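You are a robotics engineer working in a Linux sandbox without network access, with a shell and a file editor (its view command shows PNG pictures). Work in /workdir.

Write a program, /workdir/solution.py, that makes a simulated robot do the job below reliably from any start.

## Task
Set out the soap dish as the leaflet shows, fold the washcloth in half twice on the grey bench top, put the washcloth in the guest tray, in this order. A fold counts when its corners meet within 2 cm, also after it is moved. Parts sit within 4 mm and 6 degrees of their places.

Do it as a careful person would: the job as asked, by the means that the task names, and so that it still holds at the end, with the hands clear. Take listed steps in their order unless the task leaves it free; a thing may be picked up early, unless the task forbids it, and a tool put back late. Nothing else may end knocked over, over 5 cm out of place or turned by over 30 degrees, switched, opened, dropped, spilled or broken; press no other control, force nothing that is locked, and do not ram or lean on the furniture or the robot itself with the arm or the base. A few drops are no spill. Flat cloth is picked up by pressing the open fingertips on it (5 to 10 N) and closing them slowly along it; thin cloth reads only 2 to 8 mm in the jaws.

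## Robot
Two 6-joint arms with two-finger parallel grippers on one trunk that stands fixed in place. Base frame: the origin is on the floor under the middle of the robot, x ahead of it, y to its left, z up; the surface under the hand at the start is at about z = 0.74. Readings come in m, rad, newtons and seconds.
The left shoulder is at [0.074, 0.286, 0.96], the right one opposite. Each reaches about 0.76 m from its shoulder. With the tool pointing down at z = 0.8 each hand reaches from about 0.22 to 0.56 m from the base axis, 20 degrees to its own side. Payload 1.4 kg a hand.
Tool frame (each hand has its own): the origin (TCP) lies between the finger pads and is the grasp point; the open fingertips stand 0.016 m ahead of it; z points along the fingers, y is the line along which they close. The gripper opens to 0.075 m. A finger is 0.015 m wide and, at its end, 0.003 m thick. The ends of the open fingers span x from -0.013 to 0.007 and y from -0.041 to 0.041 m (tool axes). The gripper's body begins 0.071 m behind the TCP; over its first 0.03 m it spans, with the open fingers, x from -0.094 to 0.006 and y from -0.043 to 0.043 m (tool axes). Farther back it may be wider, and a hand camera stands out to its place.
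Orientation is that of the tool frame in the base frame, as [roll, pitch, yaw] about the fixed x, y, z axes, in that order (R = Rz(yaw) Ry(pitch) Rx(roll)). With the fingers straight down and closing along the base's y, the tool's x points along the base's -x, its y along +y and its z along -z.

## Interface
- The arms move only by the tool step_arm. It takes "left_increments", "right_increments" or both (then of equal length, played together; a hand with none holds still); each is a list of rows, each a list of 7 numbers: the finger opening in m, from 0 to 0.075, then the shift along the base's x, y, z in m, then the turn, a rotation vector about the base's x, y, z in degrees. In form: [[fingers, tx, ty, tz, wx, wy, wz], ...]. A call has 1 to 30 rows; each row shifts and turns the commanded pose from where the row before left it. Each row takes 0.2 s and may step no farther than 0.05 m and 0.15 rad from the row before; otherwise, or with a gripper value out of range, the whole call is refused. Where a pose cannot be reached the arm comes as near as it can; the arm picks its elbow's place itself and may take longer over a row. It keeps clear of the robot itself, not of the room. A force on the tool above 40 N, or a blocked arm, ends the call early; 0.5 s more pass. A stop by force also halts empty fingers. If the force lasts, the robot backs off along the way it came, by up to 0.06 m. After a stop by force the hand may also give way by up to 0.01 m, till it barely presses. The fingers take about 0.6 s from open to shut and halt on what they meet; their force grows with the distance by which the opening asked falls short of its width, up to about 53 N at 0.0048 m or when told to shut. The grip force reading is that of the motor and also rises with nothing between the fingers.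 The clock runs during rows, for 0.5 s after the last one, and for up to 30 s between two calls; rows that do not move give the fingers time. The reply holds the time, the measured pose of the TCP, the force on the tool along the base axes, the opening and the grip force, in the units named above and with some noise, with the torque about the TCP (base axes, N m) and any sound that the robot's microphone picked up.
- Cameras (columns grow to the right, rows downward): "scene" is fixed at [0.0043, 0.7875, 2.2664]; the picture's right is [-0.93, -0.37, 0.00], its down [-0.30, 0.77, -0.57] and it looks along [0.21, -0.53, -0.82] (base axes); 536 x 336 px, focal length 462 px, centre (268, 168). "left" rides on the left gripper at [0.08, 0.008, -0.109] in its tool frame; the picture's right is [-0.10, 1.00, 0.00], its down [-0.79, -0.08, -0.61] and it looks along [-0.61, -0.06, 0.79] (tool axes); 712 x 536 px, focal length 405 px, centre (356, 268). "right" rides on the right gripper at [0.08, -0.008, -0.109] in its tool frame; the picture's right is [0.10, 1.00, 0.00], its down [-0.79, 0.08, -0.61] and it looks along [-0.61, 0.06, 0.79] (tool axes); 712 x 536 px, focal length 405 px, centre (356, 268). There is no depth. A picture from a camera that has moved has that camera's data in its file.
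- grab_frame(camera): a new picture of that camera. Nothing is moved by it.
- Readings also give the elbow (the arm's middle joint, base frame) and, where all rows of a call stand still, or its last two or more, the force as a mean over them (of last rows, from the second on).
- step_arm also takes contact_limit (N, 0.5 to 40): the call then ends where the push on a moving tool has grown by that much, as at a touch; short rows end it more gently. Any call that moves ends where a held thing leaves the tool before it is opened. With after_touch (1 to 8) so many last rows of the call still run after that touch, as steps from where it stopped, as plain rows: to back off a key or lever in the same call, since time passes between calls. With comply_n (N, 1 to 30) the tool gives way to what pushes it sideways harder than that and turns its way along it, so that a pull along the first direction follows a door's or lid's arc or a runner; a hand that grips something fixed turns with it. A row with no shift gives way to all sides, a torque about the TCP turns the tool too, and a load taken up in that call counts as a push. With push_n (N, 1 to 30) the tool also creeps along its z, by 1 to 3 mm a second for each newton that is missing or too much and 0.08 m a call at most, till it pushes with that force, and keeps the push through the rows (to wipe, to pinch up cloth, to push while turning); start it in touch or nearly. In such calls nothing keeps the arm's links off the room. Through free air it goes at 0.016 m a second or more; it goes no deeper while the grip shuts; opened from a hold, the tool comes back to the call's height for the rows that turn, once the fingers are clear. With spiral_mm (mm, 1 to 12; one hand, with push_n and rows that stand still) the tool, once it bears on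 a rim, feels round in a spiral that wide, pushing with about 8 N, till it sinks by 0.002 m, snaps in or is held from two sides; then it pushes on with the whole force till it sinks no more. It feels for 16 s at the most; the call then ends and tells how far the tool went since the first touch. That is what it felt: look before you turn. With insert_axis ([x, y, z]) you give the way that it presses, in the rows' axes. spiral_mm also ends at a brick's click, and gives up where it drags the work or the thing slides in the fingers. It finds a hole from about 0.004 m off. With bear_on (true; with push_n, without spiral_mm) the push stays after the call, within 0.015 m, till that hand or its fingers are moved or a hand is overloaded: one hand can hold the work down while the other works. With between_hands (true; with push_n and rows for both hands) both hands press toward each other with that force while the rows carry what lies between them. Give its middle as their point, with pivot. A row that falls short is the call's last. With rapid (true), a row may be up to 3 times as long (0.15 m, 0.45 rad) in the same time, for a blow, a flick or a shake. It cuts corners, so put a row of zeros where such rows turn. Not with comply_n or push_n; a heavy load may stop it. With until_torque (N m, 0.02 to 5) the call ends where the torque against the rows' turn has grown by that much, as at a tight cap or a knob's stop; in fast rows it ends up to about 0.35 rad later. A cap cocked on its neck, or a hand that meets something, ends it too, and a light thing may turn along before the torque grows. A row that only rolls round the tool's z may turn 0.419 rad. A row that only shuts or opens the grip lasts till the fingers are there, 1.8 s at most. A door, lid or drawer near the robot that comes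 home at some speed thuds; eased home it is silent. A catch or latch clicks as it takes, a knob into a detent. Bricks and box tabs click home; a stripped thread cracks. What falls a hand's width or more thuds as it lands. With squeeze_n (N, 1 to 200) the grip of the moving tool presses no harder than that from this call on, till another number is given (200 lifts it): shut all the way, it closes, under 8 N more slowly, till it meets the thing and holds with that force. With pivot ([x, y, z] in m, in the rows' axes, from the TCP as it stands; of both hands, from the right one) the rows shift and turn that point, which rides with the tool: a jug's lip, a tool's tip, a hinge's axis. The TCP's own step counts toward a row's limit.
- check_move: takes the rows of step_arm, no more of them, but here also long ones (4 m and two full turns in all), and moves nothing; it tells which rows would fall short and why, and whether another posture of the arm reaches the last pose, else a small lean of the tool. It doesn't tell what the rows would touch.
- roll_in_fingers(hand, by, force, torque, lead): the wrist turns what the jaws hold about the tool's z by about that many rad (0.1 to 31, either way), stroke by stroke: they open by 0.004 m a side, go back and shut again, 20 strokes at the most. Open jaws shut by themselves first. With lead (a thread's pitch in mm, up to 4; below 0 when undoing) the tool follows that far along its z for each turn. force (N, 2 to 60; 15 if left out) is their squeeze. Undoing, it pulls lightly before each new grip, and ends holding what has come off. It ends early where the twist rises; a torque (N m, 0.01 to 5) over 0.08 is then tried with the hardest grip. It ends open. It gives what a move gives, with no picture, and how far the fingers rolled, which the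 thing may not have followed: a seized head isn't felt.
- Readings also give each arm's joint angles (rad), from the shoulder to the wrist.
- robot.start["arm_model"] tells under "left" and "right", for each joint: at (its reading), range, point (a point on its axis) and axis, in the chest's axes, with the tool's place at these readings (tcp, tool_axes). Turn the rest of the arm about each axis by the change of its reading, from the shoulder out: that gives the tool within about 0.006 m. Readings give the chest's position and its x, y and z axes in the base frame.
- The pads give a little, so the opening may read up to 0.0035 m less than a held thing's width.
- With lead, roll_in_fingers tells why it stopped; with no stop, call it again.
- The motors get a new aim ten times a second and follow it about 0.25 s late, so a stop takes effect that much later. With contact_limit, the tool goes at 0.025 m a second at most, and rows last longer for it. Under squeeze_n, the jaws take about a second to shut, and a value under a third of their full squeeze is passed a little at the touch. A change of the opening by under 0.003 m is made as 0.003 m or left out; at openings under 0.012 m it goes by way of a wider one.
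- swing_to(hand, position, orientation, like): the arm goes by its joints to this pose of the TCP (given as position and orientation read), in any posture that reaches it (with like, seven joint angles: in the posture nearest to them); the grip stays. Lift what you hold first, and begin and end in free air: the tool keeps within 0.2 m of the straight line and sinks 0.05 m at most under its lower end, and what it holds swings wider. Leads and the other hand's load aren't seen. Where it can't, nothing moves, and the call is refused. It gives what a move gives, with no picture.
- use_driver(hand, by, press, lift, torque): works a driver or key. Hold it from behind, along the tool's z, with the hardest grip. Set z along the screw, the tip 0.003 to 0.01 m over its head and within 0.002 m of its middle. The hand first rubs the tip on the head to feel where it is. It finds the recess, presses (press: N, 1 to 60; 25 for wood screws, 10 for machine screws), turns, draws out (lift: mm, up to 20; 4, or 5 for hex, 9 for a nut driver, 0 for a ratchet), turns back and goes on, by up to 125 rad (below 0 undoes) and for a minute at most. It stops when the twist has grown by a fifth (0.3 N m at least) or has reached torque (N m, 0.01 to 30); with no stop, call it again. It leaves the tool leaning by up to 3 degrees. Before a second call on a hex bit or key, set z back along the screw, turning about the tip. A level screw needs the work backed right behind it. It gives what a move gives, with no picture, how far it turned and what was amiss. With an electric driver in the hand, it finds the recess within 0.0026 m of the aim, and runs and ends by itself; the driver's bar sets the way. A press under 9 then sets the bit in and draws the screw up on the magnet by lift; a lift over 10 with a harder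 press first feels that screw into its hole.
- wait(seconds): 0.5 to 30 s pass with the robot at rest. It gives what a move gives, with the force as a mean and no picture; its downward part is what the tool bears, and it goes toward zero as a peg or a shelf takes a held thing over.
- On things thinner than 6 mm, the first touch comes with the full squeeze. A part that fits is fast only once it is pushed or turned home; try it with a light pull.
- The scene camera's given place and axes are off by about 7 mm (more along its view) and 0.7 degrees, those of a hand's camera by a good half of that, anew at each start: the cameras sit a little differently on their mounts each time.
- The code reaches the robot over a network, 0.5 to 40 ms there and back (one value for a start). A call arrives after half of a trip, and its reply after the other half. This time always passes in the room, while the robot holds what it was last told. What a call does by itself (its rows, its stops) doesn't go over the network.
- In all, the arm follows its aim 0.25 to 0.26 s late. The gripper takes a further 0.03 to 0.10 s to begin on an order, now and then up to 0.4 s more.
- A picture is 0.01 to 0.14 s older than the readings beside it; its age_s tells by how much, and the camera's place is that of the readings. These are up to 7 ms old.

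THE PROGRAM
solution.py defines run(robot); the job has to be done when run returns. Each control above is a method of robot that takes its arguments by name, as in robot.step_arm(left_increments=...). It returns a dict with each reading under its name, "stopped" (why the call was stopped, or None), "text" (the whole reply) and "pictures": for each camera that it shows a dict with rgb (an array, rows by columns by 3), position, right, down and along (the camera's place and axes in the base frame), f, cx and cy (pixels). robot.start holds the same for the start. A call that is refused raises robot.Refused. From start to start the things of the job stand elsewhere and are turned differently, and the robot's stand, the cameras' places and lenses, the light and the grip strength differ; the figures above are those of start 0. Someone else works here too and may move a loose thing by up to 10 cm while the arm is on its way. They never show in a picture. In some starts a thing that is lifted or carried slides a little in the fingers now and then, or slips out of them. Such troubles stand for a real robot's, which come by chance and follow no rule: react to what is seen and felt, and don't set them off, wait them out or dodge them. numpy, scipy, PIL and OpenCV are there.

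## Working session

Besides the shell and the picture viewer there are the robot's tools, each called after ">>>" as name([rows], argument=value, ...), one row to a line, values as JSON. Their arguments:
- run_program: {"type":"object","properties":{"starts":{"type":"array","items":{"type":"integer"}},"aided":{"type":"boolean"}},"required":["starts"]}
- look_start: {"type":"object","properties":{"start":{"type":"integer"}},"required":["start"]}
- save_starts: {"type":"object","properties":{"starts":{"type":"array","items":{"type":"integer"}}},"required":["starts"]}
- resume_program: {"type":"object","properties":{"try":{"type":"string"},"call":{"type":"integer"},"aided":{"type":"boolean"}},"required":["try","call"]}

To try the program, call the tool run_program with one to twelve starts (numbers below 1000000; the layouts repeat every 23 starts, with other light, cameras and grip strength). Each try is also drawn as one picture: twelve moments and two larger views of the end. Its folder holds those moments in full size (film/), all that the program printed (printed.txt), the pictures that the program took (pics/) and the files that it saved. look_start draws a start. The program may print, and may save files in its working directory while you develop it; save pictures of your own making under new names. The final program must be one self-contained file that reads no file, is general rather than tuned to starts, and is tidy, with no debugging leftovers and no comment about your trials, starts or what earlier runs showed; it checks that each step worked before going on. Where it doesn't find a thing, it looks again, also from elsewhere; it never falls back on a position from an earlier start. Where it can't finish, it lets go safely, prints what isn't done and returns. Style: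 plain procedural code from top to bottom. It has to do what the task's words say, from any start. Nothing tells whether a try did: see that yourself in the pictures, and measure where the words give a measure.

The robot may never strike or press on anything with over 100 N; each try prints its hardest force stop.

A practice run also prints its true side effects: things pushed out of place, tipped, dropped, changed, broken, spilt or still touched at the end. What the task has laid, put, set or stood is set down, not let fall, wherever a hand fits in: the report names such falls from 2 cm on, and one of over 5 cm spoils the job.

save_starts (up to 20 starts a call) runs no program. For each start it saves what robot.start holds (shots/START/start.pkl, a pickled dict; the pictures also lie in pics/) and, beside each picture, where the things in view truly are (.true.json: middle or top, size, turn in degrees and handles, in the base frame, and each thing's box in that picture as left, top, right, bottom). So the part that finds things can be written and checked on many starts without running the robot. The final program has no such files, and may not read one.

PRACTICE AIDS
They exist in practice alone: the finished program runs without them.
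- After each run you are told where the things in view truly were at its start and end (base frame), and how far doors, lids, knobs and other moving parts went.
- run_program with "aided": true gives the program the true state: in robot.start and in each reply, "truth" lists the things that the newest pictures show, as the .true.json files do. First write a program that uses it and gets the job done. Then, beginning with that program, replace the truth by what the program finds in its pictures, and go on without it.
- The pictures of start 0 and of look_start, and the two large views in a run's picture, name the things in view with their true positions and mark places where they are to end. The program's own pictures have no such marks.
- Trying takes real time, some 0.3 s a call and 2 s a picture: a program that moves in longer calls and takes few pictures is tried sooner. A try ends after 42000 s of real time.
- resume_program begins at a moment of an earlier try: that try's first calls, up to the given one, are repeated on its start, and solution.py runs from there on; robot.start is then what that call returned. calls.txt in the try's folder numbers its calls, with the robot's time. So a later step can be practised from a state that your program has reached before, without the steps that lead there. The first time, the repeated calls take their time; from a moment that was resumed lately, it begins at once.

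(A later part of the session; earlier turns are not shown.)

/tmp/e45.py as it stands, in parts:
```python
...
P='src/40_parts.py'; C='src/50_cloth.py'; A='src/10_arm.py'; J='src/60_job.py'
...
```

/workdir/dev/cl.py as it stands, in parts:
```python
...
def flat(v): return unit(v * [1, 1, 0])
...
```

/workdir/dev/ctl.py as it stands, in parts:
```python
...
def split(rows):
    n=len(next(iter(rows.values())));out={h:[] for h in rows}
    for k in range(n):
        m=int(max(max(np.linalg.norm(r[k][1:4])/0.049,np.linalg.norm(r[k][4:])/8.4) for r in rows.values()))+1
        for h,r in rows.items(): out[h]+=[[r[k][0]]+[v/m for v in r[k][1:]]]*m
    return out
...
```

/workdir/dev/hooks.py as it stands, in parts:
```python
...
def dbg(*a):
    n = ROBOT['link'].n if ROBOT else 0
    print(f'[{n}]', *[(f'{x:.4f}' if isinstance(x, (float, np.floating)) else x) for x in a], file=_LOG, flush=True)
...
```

```bash
cd /workdir; for s in 19 42 65 88 111 134 157; do ls -d runs/*_start$s 2>/dev/null; done | while read d; do echo $d $(grep SUMMARY $d/dbg.txt | cut -c1-250); done; ls runs/046_start157/pics | sed -n '/^04[3-9]/p' | tr '\n' ' '; cat dev/pick.py; grep -h "CLOTH hanging" runs/046_start1{35,43,51,53,55}/dbg.txt | awk '{print}' | cut -c1-170 | grep "top 0.1[34]"
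```

```text
runs/032_start65 [763] SUMMARY dish True 156 rest True 241 soap True 334 d[0,-1,0]0/0 r[1,-1,0]1/0 s[0,-1,0]0/0 | S2 s F269 H9 Q16 t27 t21 b21 t33 t28 b31 t34 t57 b26 t32 t32 b34 t44 t66 b33 | S2 s s time up
runs/042_start111 [587] SUMMARY 357 d[0,-1,0]0/0 r[2,0,0]0/0 s[3,-1,0]0/0 s F268 H10 Q29 t l S19 wall 75
runs/044_start134 [982] SUMMARY no soap 641 d[1,-1,0]0/0 r[3,-3,0]0/0 s[14,5,0]2/90 s F271 H12 ~11 Q15 ~13 s6,x-6,i1=15 t t t t S17 T64 s6,x-7,i2=17 wall 115
runs/046_start134 [839] SUMMARY p 398 d[0,-1,0]0/0 r[3,0,0]0/0 s[2,0,0]1/0 s F265 H33 ~36 s s F264 H27 ~27 s s s time up wall 125
runs/046_start157 [811] SUMMARY 314 d[1,0,0]0/0 r[0,3,0]0/0 s[2,2,0]-1/0 s s F272 H29 ~31 s F272 H28 ~32 s s F228 H32 ~33 s time up wall 125
044_right.json 044_right.png 049_right.json 049_right.png from lib import *
# usage: pick.py cols scale run:n run:n ...   (n = call number, nearest at or before)
ims=[];lab=[]
for a in sys.argv[3:]:
    run,n=a.split(':'); d=f'/workdir/runs/{run}'
    vs=pickle.load(open(d+'/views.pkl','rb'))[1]
    files=[f for f in sorted(glob.glob(d+'/pics/*.png'),key=lambda f:int(os.path.basename(f).split('_')[0])) if not os.path.basename(f).startswith('000')]
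    for m in n.split(','):
        i=max(i for i,v in enumerate(vs) if v['n']<=int(m))
        ims.append(np.clip(cv2.imread(files[i])*1.2,0,255).astype(np.uint8));lab.append(f"{run} {vs[i]['n']} {vs[i]['camera']}")
mont(ims,int(sys.argv[1]),float(sys.argv[2]),lab,'/workdir/view/m.png')
[600] CLOTH hanging [[537, 164, 7], [538, -113, 11], [532, -110, 6], [524, 164, 5]] d03 13 d12 8 d01 277 d23 274 d02 274 d13 277 open 0.1300 top 0.1410 w [0.0049, 0.0046]
[468] CLOTH hanging [[532, 269, 4], [556, -6, 17], [543, -3, 9], [518, 271, 3]] d03 14 d12 16 d01 276 d23 275 d02 272 d13 280 open 0.1400 top 0.1430 w [0.0046, 0.0041] t 
[816] CLOTH hanging [[528, 273, 3], [544, 268, 4], [541, -7, 19], [535, -1, 8]] d03 274 d12 275 d01 17 d23 14 d02 281 d13 269 open 0.1500 top 0.1440 w [0.0043, 0.0048] t 
[411] CLOTH hanging [[529, 155, 17], [541, -121, 14], [535, -122, 5], [521, 154, 5]] d03 14 d12 11 d01 276 d23 276 d02 277 d13 276 open 0.1400 top 0.1410 w [0.0046, 0.003
[734] CLOTH hanging [[532, 161, 15], [540, 152, 15], [534, -125, 25], [532, -114, 4]] d03 275 d12 277 d01 12 d23 24 d02 286 d13 266 open 0.1400 top 0.1440 w [0.0043, 0.00
[469] CLOTH hanging [[529, 160, 15], [538, -117, 7], [516, -122, 6], [527, 151, 6]] d03 13 d12 23 d01 277 d23 273 d02 282 d13 268 open 0.1700 top 0.1420 w [0.0053, 0.005]
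[681] CLOTH hanging [[567, 158, 21], [549, -116, 7], [517, -117, 3], [543, 157, 12]] d03 26 d12 32 d01 275 d23 275 d02 280 d13 273 open 0.1700 top 0.1380 w [0.0039, 0.005
```

```bash
cd /workdir; for d in 044_start134 042_start111 046_start134; do echo == $d; grep -n "" runs/$d/dbg.txt | sed -n '/CHECKPOINT flat/,/CHECKPOINT half/p' | grep -E "fold 1|pressed|closed|CLOTH|hanging|draped" | cut -c1-200; done; diff <(sed -n '/^def fold_first/,/^def slide/p' src_before_044/50_cloth.py) <(sed -n '/^def fold_first/,/^def slide/p' src/50_cloth.py); diff <(sed -n '/^def fold_first/,/^def slide/p' runs/044_start134/solution.py) <(sed -n '/^def fold_first/,/^def slide/p' src/50_cloth.py); diff <(sed -n '/^def path_onto_bench/,/^# --/p' runs/044_start134/solution.py) <(sed -n '/^def path_onto_bench/,/^# --/p' src/50_cloth.py); cd dev; python3 pick.py 3 0.6 046_start157:453,454,478,481 046_start134:476,477
```

```text
== 044_start134
472:[710] fold 1 at ['(0.4176 0.1586 0.7400 | 88.8)', '(0.4133 -0.0785 0.7400 | -92.0)']
474:[716] pressed l: along -1.2 across 0.2 z 6.1 tilt -0.02 yaw -0.4 w 49.8 | r: along 0.7 across -1.2 z 4.7 tilt 0.16 yaw -0.3 w 50.0 | 
475:[717] closed l: along -0.8 across 0.8 z 5.7 tilt 0.20 yaw -0.4 w 6.2 | r: along 0.6 across -1.3 z 4.7 tilt 0.16 yaw -0.4 w 6.2 | 
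476:[718] CLOTH pinched [[540, 165, 3], [517, -110, 5], [286, -97, 3], [300, 179, 5]] d03 240 d12 231 d01 276 d23 276 d02 365 d13 361 open 0.8900 top 0.0190 w [0.0062, 0.0062] t 1088.7000
478:[723] CLOTH hanging [[577, 162, 16], [566, -110, 43], [552, -111, 22], [545, 162, 14]] d03 32 d12 25 d01 274 d23 273 d02 274 d13 274 open 0.1400 top 0.1570 w [0.0036, 0.0042] t 1094.3000
479:[723] hanging  ['(0.5514 0.1547 0.8858 | 83.8)', '(0.5543 -0.0835 0.8885 | -84.1)']
480:[725] CLOTH draped [[477, 162, 10], [455, -113, 12], [463, -110, 8], [466, 167, 3]] d03 14 d12 9 d01 276 d23 277 d02 272 d13 280 open 0.4800 top 0.0230 w [0.0036, 0.0042] t 1098.9000
481:[725] draped l: along 2.4 across 0.3 z 1.5 tilt 0.62 yaw -0.3 w 3.6 | r: along -0.1 across 1.4 z 0.3 tilt 0.09 yaw 0.5 w 4.2 |  
482:[739] CLOTH look 1 [[477, 162, 10], [457, -113, 11], [463, -110, 8], [466, 167, 3]] d03 14 d12 7 d01 276 d23 277 d02 272 d13 280 open 0.5000 top 0.0250 w [0.0, 0.0] t 1130.8000
== 042_start111
302:[431] fold 1 at ['(0.4153 0.1592 0.7400 | 89.7)', '(0.4138 -0.0775 0.7400 | -91.4)']
304:[437] pressed l: along 1.3 across 0.9 z 7.0 tilt 0.08 yaw -0.1 w 49.6 | r: along 1.3 across 0.3 z 4.9 tilt -0.05 yaw 0.1 w 50.0 | 
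305:[438] closed l: along 6.4 across 2.6 z 7.4 tilt 0.75 yaw -0.3 w 4.0 | r: along 0.3 across 2.2 z 5.3 tilt 0.06 yaw 0.1 w 6.4 | 
306:[439] CLOTH pinched [[545, 170, 3], [522, -107, 3], [291, -96, 3], [305, 180, 4]] d03 240 d12 231 d01 278 d23 276 d02 368 d13 360 open 0.8900 top 0.0170 w [0.004, 0.0064] t 725.6000
308:[444] CLOTH hanging [[559, 163, 18], [562, -112, 31], [558, -115, 26], [555, 159, 13]] d03 8 d12 7 d01 275 d23 274 d02 278 d13 272 open 0.1500 top 0.1620 w [0.0036, 0.0052] t 731.2000
309:[444] hanging  ['(0.5538 0.1515 0.8864 | 84.0)', '(0.5563 -0.0871 0.8926 | -84.1)']
310:[446] CLOTH draped [[475, 171, 5], [473, -107, 9], [465, -109, 4], [465, 169, 3]] d03 10 d12 10 d01 278 d23 278 d02 280 d13 276 open 0.5100 top 0.0240 w [0.0036, 0.0052] t 735.9000
311:[446] draped l: along -0.2 across -3.0 z 0.5 tilt 0.07 yaw -0.0 w 3.6 | r: along -2.0 across -0.2 z 1.8 tilt -0.05 yaw 0.1 w 5.2 |  
312:[468] CLOTH look 1 [[475, 171, 5], [473, -107, 8], [465, -109, 4], [465, 169, 3]] d03 10 d12 9 d01 278 d23 278 d02 280 d13 276 open 0.5200 top 0.0170 w [0.0, 0.0] t 789.1000
== 046_start134
388:[467] fold 1 at ['(0.4079 0.1567 0.7400 | 92.1)', '(0.4115 -0.0791 0.7400 | -89.4)']
390:[472] pressed l: along -0.2 across -0.3 z 4.0 tilt 0.27 yaw 0.1 w 50.4 | r: along 1.1 across -0.4 z 4.7 tilt 0.12 yaw 0.1 w 49.6 | 
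391:[473] closed l: along -1.6 across -1.0 z 3.9 tilt 0.02 yaw 0.5 w 7.3 | r: along -1.5 across 2.1 z 4.9 tilt -0.28 yaw -0.0 w 4.2 | 
392:[474] CLOTH pinched [[506, 182, 3], [524, -95, 4], [293, -102, 3], [282, 175, 4]] d03 224 d12 231 d01 278 d23 277 d02 355 d13 363 open 0.8600 top 0.0170 w [0.0073, 0.0042] t 715.4000
394:[479] CLOTH hanging [[525, 172, 26], [549, -102, 13], [519, -110, 6], [488, 163, 3]] d03 44 d12 32 d01 275 d23 275 d02 283 d13 272 open 0.1900 top 0.1400 w [0.005, 0.0039] t 720.8000
395:[479] hanging  ['(0.5364 0.1545 0.8693 | 84.1)', '(0.5371 -0.0843 0.8712 | -84.2)']
396:[481] CLOTH draped [[448, 177, 9], [467, -99, 11], [465, -112, 3], [480, 165, 3]] d03 35 d12 15 d01 277 d23 277 d02 290 d13 264 open 0.5200 top 0.0250 w [0.005, 0.0039] t 725.1000
397:[481] draped l: along -0.3 across -1.5 z 0.5 tilt 0.10 yaw -0.0 w 5.0 | r: along -1.1 across -0.9 z 0.8 tilt -0.07 yaw 0.2 w 3.9 |  
398:[495] CLOTH look 1 [[449, 177, 9], [467, -99, 11], [466, -112, 3], [480, 165, 3]] d03 34 d12 15 d01 277 d23 277 d02 290 d13 264 open 0.5400 top 0.0160 w [0.0, 0.0] t 757.2000
462:[640] fold 1 at ['(0.3967 0.1566 0.7400 | 92.4)', '(0.4035 -0.0764 0.7400 | -88.7)']
464:[646] pressed l: along -0.8 across -0.5 z 4.2 tilt 0.02 yaw 0.0 w 49.8 | r: along 0.8 across 0.5 z 5.0 tilt -0.05 yaw 0.2 w 50.0 | 
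465:[647] closed l: along 0.5 across 0.7 z 4.1 tilt 0.41 yaw 0.2 w 6.3 | r: along -1.0 across 0.8 z 4.5 tilt -0.38 yaw 0.0 w 5.9 | 
466:[648] CLOTH pinched [[283, -99, 3], [514, -92, 3], [493, 185, 3], [278, 178, 3]] d03 277 d12 278 d01 231 d23 215 d02 353 d13 359 open 0.8500 top 0.0220 w [0.0063, 0.0059] t 1060.2000
468:[653] CLOTH hanging [[527, -102, 3], [543, -99, 17], [528, 172, 34], [515, 171, 5]] d03 273 d12 272 d01 21 d23 32 d02 276 d13 272 open 0.1700 top 0.1400 w [0.0062, 0.0045] t 1065.5000
469:[653] hanging  ['(0.5383 0.1524 0.8724 | 84.1)', '(0.5381 -0.0832 0.8708 | -84.2)']
470:[655] CLOTH draped [[466, -106, 3], [461, -98, 9], [444, 178, 8], [469, 170, 3]] d03 276 d12 277 d01 11 d23 27 d02 285 d13 268 open 0.5000 top 0.0260 w [0.0062, 0.0046] t 1069.9000
471:[655] draped l: along -2.1 across -0.5 z -1.8 tilt -0.38 yaw -0.3 w 6.2 | r: along -3.7 across 0.2 z 2.2 tilt -0.44 yaw 0.3 w 4.6 |  
472:[669] CLOTH look 1 [[466, -106, 3], [462, -98, 9], [444, 178, 7], [470, 170, 3]] d03 276 d12 277 d01 11 d23 27 d02 285 d13 268 open 0.5200 top 0.0240 w [0.0, 0.0] t 1102.0000
8c8
<     glide([shifted(poses, (length + 0.038) * UP)])
---
>     glide([shifted(poses, (length + 0.025) * UP)])
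8c8
<     glide([shifted(poses, (length + 0.038) * UP)])
---
>     glide([shifted(poses, (length + 0.025) * UP)])
3c3
<     return [(length + 0.1, length + 0.038), (length + 0.06, length - 0.004), (length, length - 0.032),
---
>     return [(length + 0.085, length + 0.022), (length + 0.06, length - 0.008), (length, length - 0.032),
```

View /workdir/view/m.png

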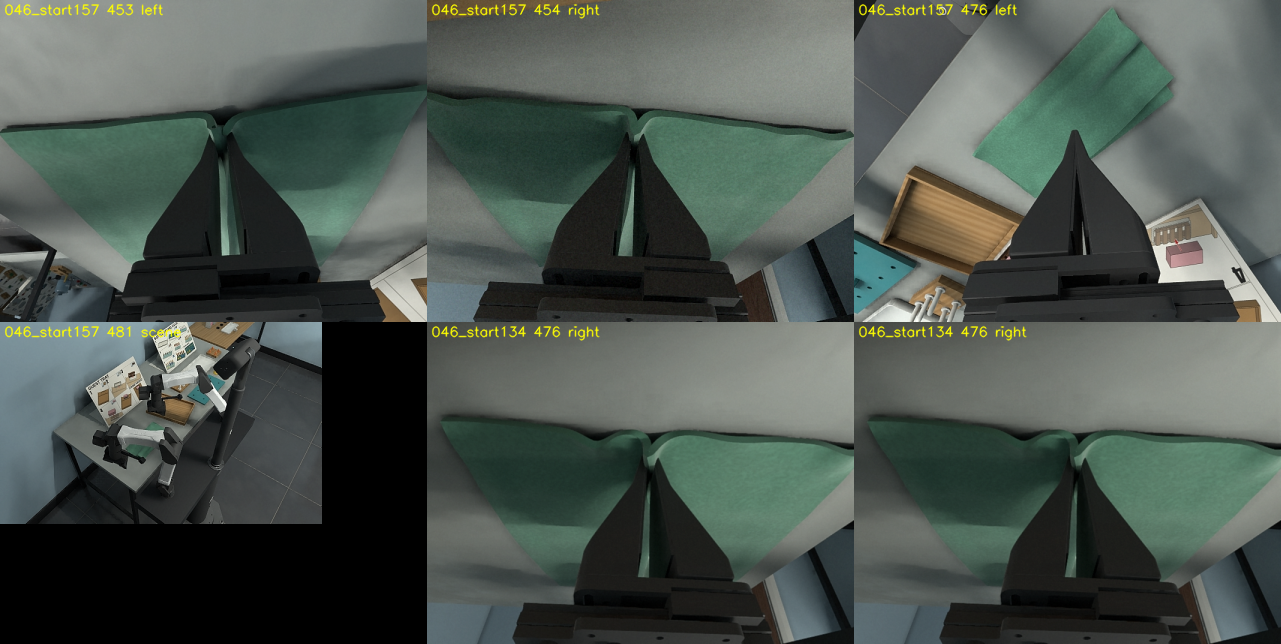

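```bash
cd /workdir; cat dev/f8.py; cat > dev/f9.py <<'EOF'
import sys,glob,re,ast,numpy as np
for run in sys.argv[1:]:
  for d in sorted(glob.glob(f'/workdir/runs/{run}_start*')):
    L=open(d+'/dbg.txt').read().split('\n'); flat=None; box=[]
    for i,l in enumerate(L):
        m=re.match(r'\[(\d+)\] CLOTH (look 0|pinched|look 1) (\[\[.*?\]\])',l)
        if m and m[2]=='look 0': flat=np.array(ast.literal_eval(m[3]),float)
        if 'box near' in l and 'corners' in l: box.append(np.array(ast.literal_eval(l.split('corners ')[1]),float))
        if 'fold 1 at' in l: P=np.array([[float(x) for x in t] for t in re.findall(r'\((\S+) (\S+) \S+ \|',l)])*1000; B=box[-2:]; pend=True; cl=None
        if l.split('] ')[-1].startswith('closed') : cl=l
        if m and m[2]=='pinched': pc=np.array(ast.literal_eval(m[3]),float); clo=cl
        if m and m[2]=='look 1' and 'pend' in globals() and pend and flat is not None:
            pend=False; h=np.array(ast.literal_eval(m[3]),float)
            o=np.argsort(flat[:,1]); out=d.split('/')[-1]+f' {m[1]:>4} '
            for k,(name,idx) in enumerate((('L',o[2:]),('R',o[:2]))):
                n,f=sorted(idx,key=lambda j:flat[j,0]); u=(flat[f]-flat[n])[:2]; ln=np.linalg.norm(u); u/=ln
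                mid=(flat[f]+flat[n])[:2]/2; v=np.array([-u[1],u[0]])*(1 if k==0 else -1)
                al=re.findall(r'along (\S+) across (\S+) z (\S+)',clo)[k]; w=re.findall(r' w (\S+)',clo)[k]
                out+=f"| {name} off {(P[k]-mid)@u:5.1f} in {-(P[k]-mid)@v:4.1f} far {(pc[f]-flat[f])[:2]@u:4.0f} near {(pc[n]-flat[n])[:2]@u:3.0f} z{al[2]:>5} w{w} -> {h[n,0]-h[f,0]:4.0f},{h[n,1]-h[f,1]:4.0f} "
            print(out)
EOF
python3 dev/f9.py 041 042 044 045 046
```

```text
import re,sys,glob,ast,numpy as np
# fold 1: how each side's two corners moved in the pinch, and the result
for run in sys.argv[1:]:
  for d in sorted(glob.glob(f'/workdir/runs/{run}_start*')):
    L=open(d+'/dbg.txt').read().split('\n'); flat=None
    for l in L:
        m=re.match(r'\[(\d+)\] CLOTH (look 0|pinched|draped) (\[\[.*?\]\])',l)
        if m:
            c=np.array(ast.literal_eval(m[3]))[:,:2]
            if m[2]=='look 0': flat=c; 
            elif m[2]=='pinched': pin=c; n=m[1]
            elif flat is not None and 'pin' in globals() and pin is not None:
                mid=flat.mean(0); o={}
                for i in range(4): o[('F' if flat[i,0]>mid[0] else 'N')+('L' if flat[i,1]>mid[1] else 'R')]=i
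                if len(o)<4: pin=None; continue
                ax=(flat[o['FL']]+flat[o['FR']]-flat[o['NL']]-flat[o['NR']]); ax=ax/np.linalg.norm(ax)
                s=f"{d.split('/')[-1]:14s} call {n:>4}"
                for side in 'LR':
                    f,nr=o['F'+side],o['N'+side]
                    s+=f" | {side}: len {np.linalg.norm(flat[f]-flat[nr]):.0f} far {(pin[f]-flat[f])@ax:4.0f} near {(pin[nr]-flat[nr])@ax:3.0f} -> near-far {str((c[nr]-c[f]).tolist()):10s}"
                print(s,box[:75]); pin=None
        m=re.match(r'\[(\d+)\] BOX 0 \(.*?\) (.*) corners',l)
        if m: box=m[2]
041_start70  504 | L off   7.2 in 18.4 far  -14 near  19 z  5.6 w5.4 ->   -6,   4 | R off   8.3 in 20.3 far  -19 near  21 z  5.0 w3.8 ->    1,   5 
041_start72  425 | L off   7.5 in 23.3 far  -19 near  15 z  4.2 w6.3 ->   -4,  -3 | R off   8.2 in 15.7 far  -14 near  20 z  3.7 w5.2 ->   -5,  -2 
041_start74  397 | L off  -1.4 in 23.9 far  -20 near  22 z  5.2 w5.7 ->   -6,   5 | R off  -1.5 in 12.8 far  -18 near  21 z  2.8 w7.5 ->    2,   5 
041_start76  459 | L off  12.7 in 24.0 far  -19 near  14 z  4.4 w4.1 ->   -6,  -1 | R off  15.5 in 12.6 far  -18 near  19 z  4.7 w6.0 ->   -1,   0 
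041_start77  449 | L off   7.2 in 13.9 far  -17 near  24 z  5.7 w4.8 ->   -3,   3 | R off   7.6 in 25.1 far  -20 near  17 z  6.2 w7.8 ->    0,   1 
041_start77  664 | L off   9.6 in 13.3 far  -18 near  16 z  4.9 w6.9 ->    0,   1 | R off   8.3 in 22.5 far  -24 near  25 z  5.3 w6.0 ->    2,  -1 
041_start79  434 | L off   6.4 in 24.0 far  -24 near  16 z  6.2 w5.3 ->    3,  -3 | R off   5.4 in 11.0 far  -17 near  17 z  3.7 w6.9 ->   -3,   0 
041_start80  626 | L off  -3.4 in 25.7 far  -22 near  20 z  5.8 w3.6 ->  -57,  -5 | R off   1.3 in 14.1 far  -16 near  25 z  3.9 w3.9 ->  -56,   0 
041_start83  479 | L off  -0.2 in 17.0 far  -16 near  24 z  2.8 w3.6 ->    0,  -3 | R off   0.7 in 18.6 far  -13 near  24 z  4.9 w3.6 ->   -7,  -4 
041_start83  618 | L off   2.0 in 19.0 far  -18 near  16 z  3.0 w7.3 ->    1,   2 | R off   0.7 in 18.8 far  -18 near  20 z  5.6 w7.3 ->    1,   5 
041_start85  492 | L off  -1.4 in 25.9 far   -6 near  25 z  5.1 w3.9 ->   -4,  10 | R off  -7.2 in 10.7 far  -22 near  22 z  3.4 w4.1 ->    4,   9 
041_start87  511 | L off  -0.9 in 17.2 far  -12 near  19 z  5.0 w3.9 ->   -4,  -1 | R off  -5.4 in 19.7 far  -14 near  16 z  2.8 w5.5 ->   -1,   0 
041_start89  567 | L off   4.1 in 15.6 far  -15 near  37 z  6.1 w5.6 ->   -2,   8 | R off   5.2 in 21.9 far  -17 near  27 z  5.2 w5.3 ->    9,   9 
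042_start101  383 | L off  -1.6 in 28.3 far  -12 near  21 z  6.6 w5.8 ->    1,   0 | R off   1.3 in 14.5 far  -18 near  26 z  3.5 w4.5 ->   -2,  -1 
042_start104  429 | L off   3.3 in 15.4 far  -14 near  18 z  5.7 w5.0 ->   -9,  -1 | R off   9.4 in 22.3 far  -17 near  19 z  4.8 w5.0 ->   -7,  -1 
042_start105  406 | L off  -4.0 in 18.9 far  -15 near  13 z  5.3 w3.7 ->   -6,   5 | R off   0.8 in 17.0 far  -19 near  30 z  3.8 w4.3 ->   -6,   5 
042_start107  448 | L off   5.7 in 15.9 far  -18 near  16 z  5.5 w5.4 ->   -7,  -1 | R off   9.0 in 22.3 far  -16 near  16 z  5.0 w6.1 ->   -7,   2 
042_start109  459 | L off  -7.1 in 18.8 far  -19 near  12 z  4.0 w5.1 ->   -6,  11 | R off  -3.0 in 17.6 far  -18 near  24 z  4.0 w4.2 ->    4,   9 
042_start111  468 | L off   4.7 in 16.8 far   -3 near  32 z  7.4 w4.0 ->  -10,  -2 | R off   7.2 in 21.2 far  -18 near  19 z  5.3 w6.4 ->   -8,  -2 
042_start114  533 | L off -10.3 in 16.4 far  -12 near  19 z  4.2 w5.3 ->   -9,  -1 | R off  -5.3 in 20.3 far  -17 near  18 z  4.2 w6.1 ->   -6,   0 
042_start90  486 | L off   3.9 in 15.0 far  -30 near  24 z  6.3 w5.2 ->   -3,   0 | R off   9.2 in 20.4 far  -14 near  21 z  5.0 w6.2 ->   -5,  -1 
042_start92  423 | L off  11.9 in 20.6 far  -14 near  28 z  4.0 w6.1 ->  -11,  -1 | R off  16.2 in 13.7 far  -16 near  22 z  5.5 w7.9 ->   -7,   4 
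042_start92  670 | L off  18.2 in 22.0 far   -6 near  23 z  4.2 w5.4 ->   -6,  -3 | R off  15.7 in 17.9 far  -20 near  22 z  5.3 w7.2 ->   -6,  -3 
042_start94  529 | L off  13.0 in 25.8 far  -17 near  18 z  6.5 w3.8 ->  -11,   1 | R off  15.7 in 13.9 far  -15 near  20 z  3.6 w4.1 ->  -12,   0 
042_start98  488 | L off   9.4 in 27.3 far  -23 near  13 z  4.7 w6.5 ->    4,  13 | R off  17.4 in 14.7 far  -21 near  15 z  4.0 w6.5 ->   29,  10 
044_start127  504 | L off   4.7 in 16.9 far  -22 near  28 z  6.0 w6.0 ->   -5,   1 | R off  11.0 in 23.8 far   -9 near  20 z  5.0 w5.3 ->   -9,   1 
044_start128  440 | L off  -2.1 in 19.7 far  -19 near  18 z  5.3 w3.8 ->    0,  -5 | R off   1.0 in 19.5 far  -18 near  18 z  4.5 w8.3 ->   -3,  -5 
044_start129  699 | L off   3.0 in 20.6 far   -9 near  41 z  9.0 w4.3 ->   -1,  10 | R off   5.5 in 17.7 far  -22 near  24 z  4.8 w4.1 ->   16,  10 
044_start130  486 | L off   8.6 in 17.6 far  -20 near  19 z  5.8 w3.9 ->   11,  -5 | R off  10.6 in 21.2 far  -12 near  24 z  5.0 w6.3 ->   -2,  -5 
044_start131  627 | L off  -2.0 in 28.4 far  -12 near  17 z  4.5 w4.9 ->   -8,  -1 | R off  -4.8 in 14.1 far  -15 near  20 z  2.6 w7.7 ->  -10,  -2 
044_start132  448 | L off  -7.4 in 17.4 far  -20 near  12 z  3.2 w3.9 ->  -12,  16 | R off  -0.7 in 19.4 far  -27 near  13 z  3.3 w4.6 ->   20,  17 
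044_start133  474 | L off   1.0 in 15.7 far  -14 near  25 z  4.2 w6.8 ->   -7,   4 | R off  -0.7 in 17.6 far  -21 near  20 z  3.3 w5.5 ->    8,   6 
044_start134  739 | L off   4.4 in 17.8 far  -10 near  23 z  5.7 w6.2 ->  -11,   5 | R off   9.4 in 19.9 far  -22 near  19 z  4.7 w6.2 ->    6,   3 
044_start136  490 | L off   7.5 in 17.1 far  -24 near  23 z  5.5 w3.8 ->    1,  -4 | R off   9.5 in 20.3 far  -19 near  20 z  5.6 w4.0 ->  -12,  -5 
044_start137  397 | L off  -9.5 in 16.7 far  -23 near  26 z  4.2 w4.2 ->    2,  -4 | R off  -3.1 in 20.9 far  -17 near  20 z  4.3 w7.3 ->   -1,  -1 
044_start138  475 | L off  14.8 in 20.9 far  -21 near  16 z  3.9 w7.6 ->   -1,  -3 | R off  19.1 in 19.6 far  -14 near  16 z  4.8 w7.6 ->   -6,  -2 
045_start139  492 | L off   4.3 in 22.5 far  -16 near  10 z  4.7 w7.6 ->   -2,   0 | R off  12.1 in 16.1 far  -15 near  19 z  5.2 w7.0 ->   -7,   0 
045_start141  443 | L off   9.5 in 21.4 far  -17 near  19 z  4.3 w6.8 ->    2,  -5 | R off  10.3 in 16.5 far  -12 near  14 z  4.8 w6.5 ->   -7,  -6 
045_start142  619 | L off  -2.1 in 19.3 far  -21 near  25 z  5.5 w5.1 ->   11,  11 | R off  -0.3 in 17.6 far  -16 near  15 z  4.0 w5.7 ->   22,  10 
045_start143  591 | L off   1.0 in 23.7 far  -13 near  18 z  5.5 w6.2 ->  -15,  14 | R off   3.6 in 15.3 far  -22 near  13 z  1.5 w5.3 ->   18,  15 
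045_start144  492 | L off  16.4 in 20.5 far  -15 near  21 z  5.8 w6.8 ->  -53,   5 | R off  20.2 in 17.9 far  -17 near  14 z  3.5 w4.0 ->  -31,   9 
045_start144  689 | L off  16.8 in 21.2 far  -17 near  27 z  6.2 w4.2 ->    2,  10 | R off  18.2 in 14.7 far  -20 near  12 z  3.6 w3.7 ->   23,   9 
045_start145  477 | L off  18.0 in 28.0 far  -19 near  17 z  4.8 w6.7 ->   16,  -1 | R off  19.9 in 11.5 far  -18 near  15 z  4.5 w5.7 ->   14,   1 
045_start146  669 | L off   7.9 in 13.2 far  -13 near  21 z  4.6 w5.4 ->   -6,   1 | R off  12.2 in 26.0 far  -16 near  22 z  5.9 w7.4 ->   -5,   0 
045_start147  523 | L off   9.1 in 21.3 far   -9 near  24 z  7.1 w5.4 ->   -8,   9 | R off   2.9 in 16.1 far  -19 near   7 z  4.8 w5.0 ->   20,  12 
045_start148  397 | L off   5.7 in 28.2 far   -8 near  10 z  4.3 w11.6 ->  -15,  13 | R off   9.2 in 12.1 far  -18 near  14 z  6.0 w14.3 ->   17,  14 
045_start149  439 | L off  -0.5 in 24.6 far  -12 near  19 z  5.3 w4.1 ->   -6,  13 | R off   6.5 in 14.5 far  -19 near  14 z  3.8 w5.8 ->   23,  13 
045_start150  484 | L off   6.9 in 16.2 far  -17 near  26 z  5.2 w5.6 ->   -9,  12 | R off  12.9 in 21.8 far  -21 near  14 z  4.6 w6.2 ->   17,  14 
046_start134  495 | L off   6.2 in 21.9 far  -28 near  13 z  3.9 w7.3 ->   31, -12 | R off   5.6 in 15.5 far  -17 near  23 z  4.9 w4.2 ->   -1, -13 
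046_start134  669 | L off   5.2 in 24.0 far  -30 near  19 z  4.1 w6.3 ->   26,  -8 | R off   5.5 in 15.3 far  -19 near  21 z  4.5 w5.9 ->    4,  -8 
046_start135  616 | L off   3.5 in 19.3 far  -14 near  18 z  5.2 w5.4 ->   -5,   1 | R off   5.4 in 17.4 far  -12 near  18 z  4.8 w5.4 ->   -2,   3 
046_start140  594 | L off  15.8 in 27.7 far    1 near  29 z 11.5 w5.0 ->   -5,  -1 | R off  12.9 in 10.5 far  -16 near  17 z  3.7 w4.7 ->   -6,  -4 
046_start143  484 | L off   0.1 in 22.8 far  -12 near  20 z  5.5 w5.0 ->   -5,   4 | R off  -1.4 in 16.9 far  -19 near  16 z  2.5 w7.4 ->    1,   2 
046_start143  832 | L off   0.5 in 22.6 far  -13 near  18 z  5.9 w4.8 ->   -5,   4 | R off  -0.9 in 16.5 far  -24 near  22 z  2.0 w5.0 ->    7,   7 
046_start151  427 | L off  -2.7 in 21.0 far  -25 near  15 z  4.6 w4.9 ->    9,  -2 | R off  -1.5 in 19.0 far  -18 near  19 z  4.5 w6.5 ->    0,  -3 
046_start151  750 | L off  -0.4 in 18.1 far  -23 near  36 z  5.0 w4.3 ->   -3,   8 | R off  -0.4 in 18.1 far  -26 near  20 z  3.8 w4.3 ->   13,   9 
046_start152  491 | L off   0.4 in 16.4 far  -18 near  17 z  3.2 w5.4 ->   -6,   3 | R off   2.0 in 20.1 far  -11 near  16 z  4.2 w6.5 ->    0,   3 
046_start152  604 | L off   1.9 in 17.0 far  -14 near  16 z  3.2 w5.4 ->   -1,   1 | R off   3.0 in 20.7 far  -18 near  26 z  4.6 w4.9 ->   -2,  -1 
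046_start153  485 | L off   7.9 in 14.8 far  -30 near  23 z  5.3 w5.4 ->    2,  -3 | R off   4.7 in 23.5 far  -10 near  18 z  3.9 w5.6 ->   -3,  -4 
046_start154  577 | L off  -3.7 in 29.3 far  -23 near  23 z  6.1 w5.6 ->   -4,  -1 | R off  -7.2 in 12.8 far  -16 near  17 z  4.2 w6.3 ->   -2,  -1 
046_start154  856 | L off  -0.3 in 24.5 far  -13 near  27 z  6.1 w5.6 ->   -4,   3 | R off  -7.2 in 14.0 far  -12 near  20 z  4.0 w3.4 ->   -4,  -1 
046_start155  697 | L off  -8.1 in 21.1 far  -24 near  21 z  4.3 w4.3 ->    1,   1 | R off  -2.3 in 15.4 far  -13 near  30 z  3.7 w5.5 ->   -1,  -2 
046_start156  449 | L off  -2.8 in 17.5 far  -16 near  18 z  4.6 w7.9 ->  -50,   6 | R off  -2.0 in 14.7 far  -23 near  21 z  3.5 w6.1 ->  -47,  10 
046_start156  599 | L off  -2.3 in 15.5 far  -18 near  27 z  4.9 w5.8 ->    2,  -5 | R off  -4.3 in 17.6 far  -14 near  20 z  3.1 w5.6 ->   -8,  -4 
046_start157  481 | L off   6.6 in 17.5 far  -21 near  26 z  1.8 w6.1 ->   27, -11 | R off   5.2 in 19.4 far  -10 near  20 z  4.3 w3.7 ->   -1, -14 
046_start157  594 | L off   6.7 in 19.4 far  -29 near  25 z  1.8 w4.4 ->   24, -15 | R off   5.1 in 17.9 far  -10 near  21 z  4.5 w4.8 ->   -7, -19 
046_start157  764 | L off   5.2 in 19.3 far  -29 near  27 z  1.8 w4.8 ->   22, -23 | R off  18.0 in 14.8 far   -3 near  19 z  4.7 w6.5 ->  -12, -24 
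```

```bash
cd /workdir; for d in 041_start70 042_start111 044_start134 045_start150 046_start157; do echo $d; grep -A6 "^def side_grip" runs/$d/solution.py | grep "point ="; done; ls -d runs/03[2-9]_* runs/040_* runs/043_* | sed 's/_start.*//' | uniq | while read r; do d=$(ls -d ${r}_* | head -1); echo $d $(grep -A6 "^def side_grip" $d/solution.py | grep "point ="); done; python3 dev/f9.py 032 033 034 035 036 037 038 039 040 043 2>&1 | cut -c1-170
```

```text
041_start70
    point = box["corners"][[2, 3] if hand == "left" else [0, 1]].mean(0) + axes @ [0.0046, -side * 0.02, 0]
042_start111
    point = box["corners"][[2, 3] if hand == "left" else [0, 1]].mean(0) + axes @ [0.0051 - side * 0.0013, -side * 0.02, 0]
044_start134
    point = box["corners"][[2, 3] if hand == "left" else [0, 1]].mean(0) + axes @ [0.0073 - side * 0.0013, -side * 0.02, 0]
045_start150
    point = box["corners"][[2, 3] if hand == "left" else [0, 1]].mean(0) + axes @ [0.008 - side * 0.0013, -side * 0.02, 0]
046_start157
    point = box["corners"][[2, 3] if hand == "left" else [0, 1]].mean(0) + axes @ [0.0046, -side * 0.02, 0]
runs/032_start46 point = box["corners"][[2, 3] if hand == "left" else [0, 1]].mean(0) + axes @ [0.0035 + 0.0015 NOTES.md __pycache__ dev pics runs shots solution.py src src_before_031 src_before_032 src_before_041 src_before_042 src_before_043 src_before_044 src_before_045 src_before_046 start0 view side, -side NOTES.md __pycache__ dev pics runs shots solution.py src src_before_031 src_before_032 src_before_041 src_before_042 src_before_043 src_before_044 src_before_045 src_before_046 start0 view 0.02, 0]
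runs/033_start47 point = box["corners"][[2, 3] if hand == "left" else [0, 1]].mean(0) + axes @ [0.0035 + 0.0015 NOTES.md __pycache__ dev pics runs shots solution.py src src_before_031 src_before_032 src_before_041 src_before_042 src_before_043 src_before_044 src_before_045 src_before_046 start0 view side, -side NOTES.md __pycache__ dev pics runs shots solution.py src src_before_031 src_before_032 src_before_041 src_before_042 src_before_043 src_before_044 src_before_045 src_before_046 start0 view 0.02, 0]
runs/034_start47 point = box["corners"][[2, 3] if hand == "left" else [0, 1]].mean(0) + axes @ [0.0035 + 0.0015 NOTES.md __pycache__ dev pics runs shots solution.py src src_before_031 src_before_032 src_before_041 src_before_042 src_before_043 src_before_044 src_before_045 src_before_046 start0 view side, -side NOTES.md __pycache__ dev pics runs shots solution.py src src_before_031 src_before_032 src_before_041 src_before_042 src_before_043 src_before_044 src_before_045 src_before_046 start0 view 0.02, 0]
runs/035_start47 point = box["corners"][[2, 3] if hand == "left" else [0, 1]].mean(0) + axes @ [0.0035 + 0.0015 NOTES.md __pycache__ dev pics runs shots solution.py src src_before_031 src_before_032 src_before_041 src_before_042 src_before_043 src_before_044 src_before_045 src_before_046 start0 view side, -side NOTES.md __pycache__ dev pics runs shots solution.py src src_before_031 src_before_032 src_before_041 src_before_042 src_before_043 src_before_044 src_before_045 src_before_046 start0 view 0.02, 0]
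runs/036_start47 point = box["corners"][[2, 3] if hand == "left" else [0, 1]].mean(0) + axes @ [0.0035 + 0.0015 NOTES.md __pycache__ dev pics runs shots solution.py src src_before_031 src_before_032 src_before_041 src_before_042 src_before_043 src_before_044 src_before_045 src_before_046 start0 view side, -side NOTES.md __pycache__ dev pics runs shots solution.py src src_before_031 src_before_032 src_before_041 src_before_042 src_before_043 src_before_044 src_before_045 src_before_046 start0 view 0.02, 0]
runs/037_start47 point = box["corners"][[2, 3] if hand == "left" else [0, 1]].mean(0) + axes @ [0.0035 + 0.0015 NOTES.md __pycache__ dev pics runs shots solution.py src src_before_031 src_before_032 src_before_041 src_before_042 src_before_043 src_before_044 src_before_045 src_before_046 start0 view side, -side NOTES.md __pycache__ dev pics runs shots solution.py src src_before_031 src_before_032 src_before_041 src_before_042 src_before_043 src_before_044 src_before_045 src_before_046 start0 view 0.02, 0]
runs/038_start47 point = box["corners"][[2, 3] if hand == "left" else [0, 1]].mean(0) + axes @ [0.0035 + 0.0015 NOTES.md __pycache__ dev pics runs shots solution.py src src_before_031 src_before_032 src_before_041 src_before_042 src_before_043 src_before_044 src_before_045 src_before_046 start0 view side, -side NOTES.md __pycache__ dev pics runs shots solution.py src src_before_031 src_before_032 src_before_041 src_before_042 src_before_043 src_before_044 src_before_045 src_before_046 start0 view 0.02, 0]
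runs/039_start47 point = box["corners"][[2, 3] if hand == "left" else [0, 1]].mean(0) + axes @ [0.0035 + 0.0015 NOTES.md __pycache__ dev pics runs shots solution.py src src_before_031 src_before_032 src_before_041 src_before_042 src_before_043 src_before_044 src_before_045 src_before_046 start0 view side, -side NOTES.md __pycache__ dev pics runs shots solution.py src src_before_031 src_before_032 src_before_041 src_before_042 src_before_043 src_before_044 src_before_045 src_before_046 start0 view 0.02, 0]
runs/040_start47 point = box["corners"][[2, 3] if hand == "left" else [0, 1]].mean(0) + axes @ [0.0035 + 0.0015 NOTES.md __pycache__ dev pics runs shots solution.py src src_before_031 src_before_032 src_before_041 src_before_042 src_before_043 src_before_044 src_before_045 src_before_046 start0 view side, -side NOTES.md __pycache__ dev pics runs shots solution.py src src_before_031 src_before_032 src_before_041 src_before_042 src_before_043 src_before_044 src_before_045 src_before_046 start0 view 0.02, 0]
runs/043_start115 point = box["corners"][[2, 3] if hand == "left" else [0, 1]].mean(0) + axes @ [0.0073 - side NOTES.md __pycache__ dev pics runs shots solution.py src src_before_031 src_before_032 src_before_041 src_before_042 src_before_043 src_before_044 src_before_045 src_before_046 start0 view 0.0013, -side NOTES.md __pycache__ dev pics runs shots solution.py src src_before_031 src_before_032 src_before_041 src_before_042 src_before_043 src_before_044 src_before_045 src_before_046 start0 view 0.02, 0]
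032_start46  785 | L off  14.0 in 19.7 far   -5 near  26 z  7.6 w5.5 ->   -5,   1 | R off  14.2 in 22.4 far  -14 near  34 z  8.9 w6.1 ->   -4,   0 
032_start47  411 | L off   6.3 in 18.4 far  -23 near  24 z  5.4 w5.6 ->    5,  -5 | R off   6.4 in 21.0 far  -18 near  29 z  5.1 w5.0 ->   -5,  -7 
032_start48  486 | L off  13.9 in 23.8 far  -16 near  19 z  5.7 w7.3 ->   -5,   3 | R off  10.0 in 15.8 far  -15 near  15 z  3.6 w7.0 ->    2,   1 
032_start50  667 | L off  -4.4 in 18.0 far  -13 near  17 z  5.8 w3.6 ->   -7,   3 | R off  -9.8 in 18.9 far  -16 near  15 z  2.9 w5.3 ->  -10,   2 
032_start52  493 | L off  15.0 in 22.3 far  -18 near  16 z  5.3 w7.6 ->   -2,  -1 | R off  11.0 in 17.9 far  -19 near  16 z  4.2 w7.6 ->   -2,  -1 
032_start52  784 | L off  16.1 in 23.0 far   -9 near  23 z  5.2 w5.0 ->   -6,  -3 | R off   9.7 in 16.4 far  -15 near  16 z  4.3 w5.6 ->   -9,  -6 
032_start55  401 | L off  -0.1 in 21.6 far  -13 near  20 z  6.5 w4.1 ->  -10,   8 | R off  -2.5 in 16.1 far  -15 near  20 z  5.3 w7.1 ->    4,   6 
032_start58  429 | L off   3.8 in 15.2 far  -10 near  19 z  5.7 w5.4 ->   -9,   4 | R off   5.8 in 20.8 far  -17 near  17 z  4.3 w6.6 ->    1,   3 
032_start61  445 | L off   7.0 in 16.7 far  -33 near  21 z  5.3 w7.2 ->   -2,   1 | R off   4.3 in 22.1 far  -12 near  22 z  5.0 w4.0 ->   -1,  -1 
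032_start63  508 | L off  -5.9 in 13.8 far  -21 near  19 z  4.0 w3.8 ->    5,  -6 | R off  -7.0 in 22.8 far  -19 near  22 z  4.0 w5.5 ->   -1,  -5 
032_start65  438 | L off   6.0 in 17.2 far  -24 near  21 z  4.2 w4.0 ->    8,  -3 | R off   3.4 in 19.6 far  -11 near  20 z  5.6 w5.7 ->   -4,  -5 
032_start68  428 | L off  -6.0 in 15.8 far  -18 near  20 z  4.1 w4.0 ->    4,  -2 | R off  -7.3 in 20.9 far  -13 near  15 z  3.8 w4.0 ->   -2,  -4 
043_start115  580 | L off  16.6 in 21.5 far  -15 near  20 z  3.8 w6.6 ->   -7,  -1 | R off  19.0 in 18.3 far  -14 near  17 z  5.0 w6.6 ->   -7,   0 
043_start118  502 | L off  12.4 in 22.2 far  -14 near  19 z  4.6 w6.1 ->   -3,   8 | R off   9.7 in 16.5 far  -16 near  25 z  4.4 w5.6 ->    2,   7 
043_start120  492 | L off   1.8 in 24.1 far  -15 near  33 z 12.5 w6.1 ->  -12,  22 | R off  -8.7 in 13.9 far  -18 near -21 z  2.5 w4.2 ->   33,  22 
043_start121  405 | L off  13.7 in 21.3 far  -18 near  25 z  4.7 w4.2 ->    5,  -2 | R off  18.0 in 19.0 far  -21 near  17 z  4.4 w4.9 ->    6,  -6 
043_start122  409 | L off  17.9 in 25.3 far  -17 near  17 z  4.4 w6.5 ->   -6,  -1 | R off  18.4 in 11.6 far  -14 near  24 z  5.0 w6.1 ->   -7,   3 
043_start122  504 | L off  19.6 in 27.1 far  -17 near  23 z  4.7 w5.4 ->    1,  -5 | R off  18.2 in 12.7 far   -9 near  21 z  3.9 w4.1 ->   -5,  -3 
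043_start123  467 | L off   6.2 in 12.0 far  -27 near  31 z  4.2 w7.2 ->   -4,   8 | R off  11.9 in 27.4 far  -19 near   8 z  5.2 w5.8 ->   20,   8 
043_start124  604 | L off   4.0 in 29.2 far  -11 near   5 z  5.7 w5.0 ->   21,  -7 | R off   3.9 in 12.3 far  -22 near  22 z  4.3 w6.7 ->    5, -10 
043_start125  377 | L off   7.1 in 24.3 far  -27 near  22 z  5.9 w6.2 ->    3,  -4 | R off   7.3 in 11.3 far  -16 near  21 z  3.9 w5.9 ->   -6,  -2 
043_start96  531 | L off  -2.8 in 16.6 far  -25 near  15 z  6.0 w6.3 ->   18,  -7 | R off  -6.7 in 23.1 far  -22 near  15 z  3.3 w4.4 ->   11,  -8 
```

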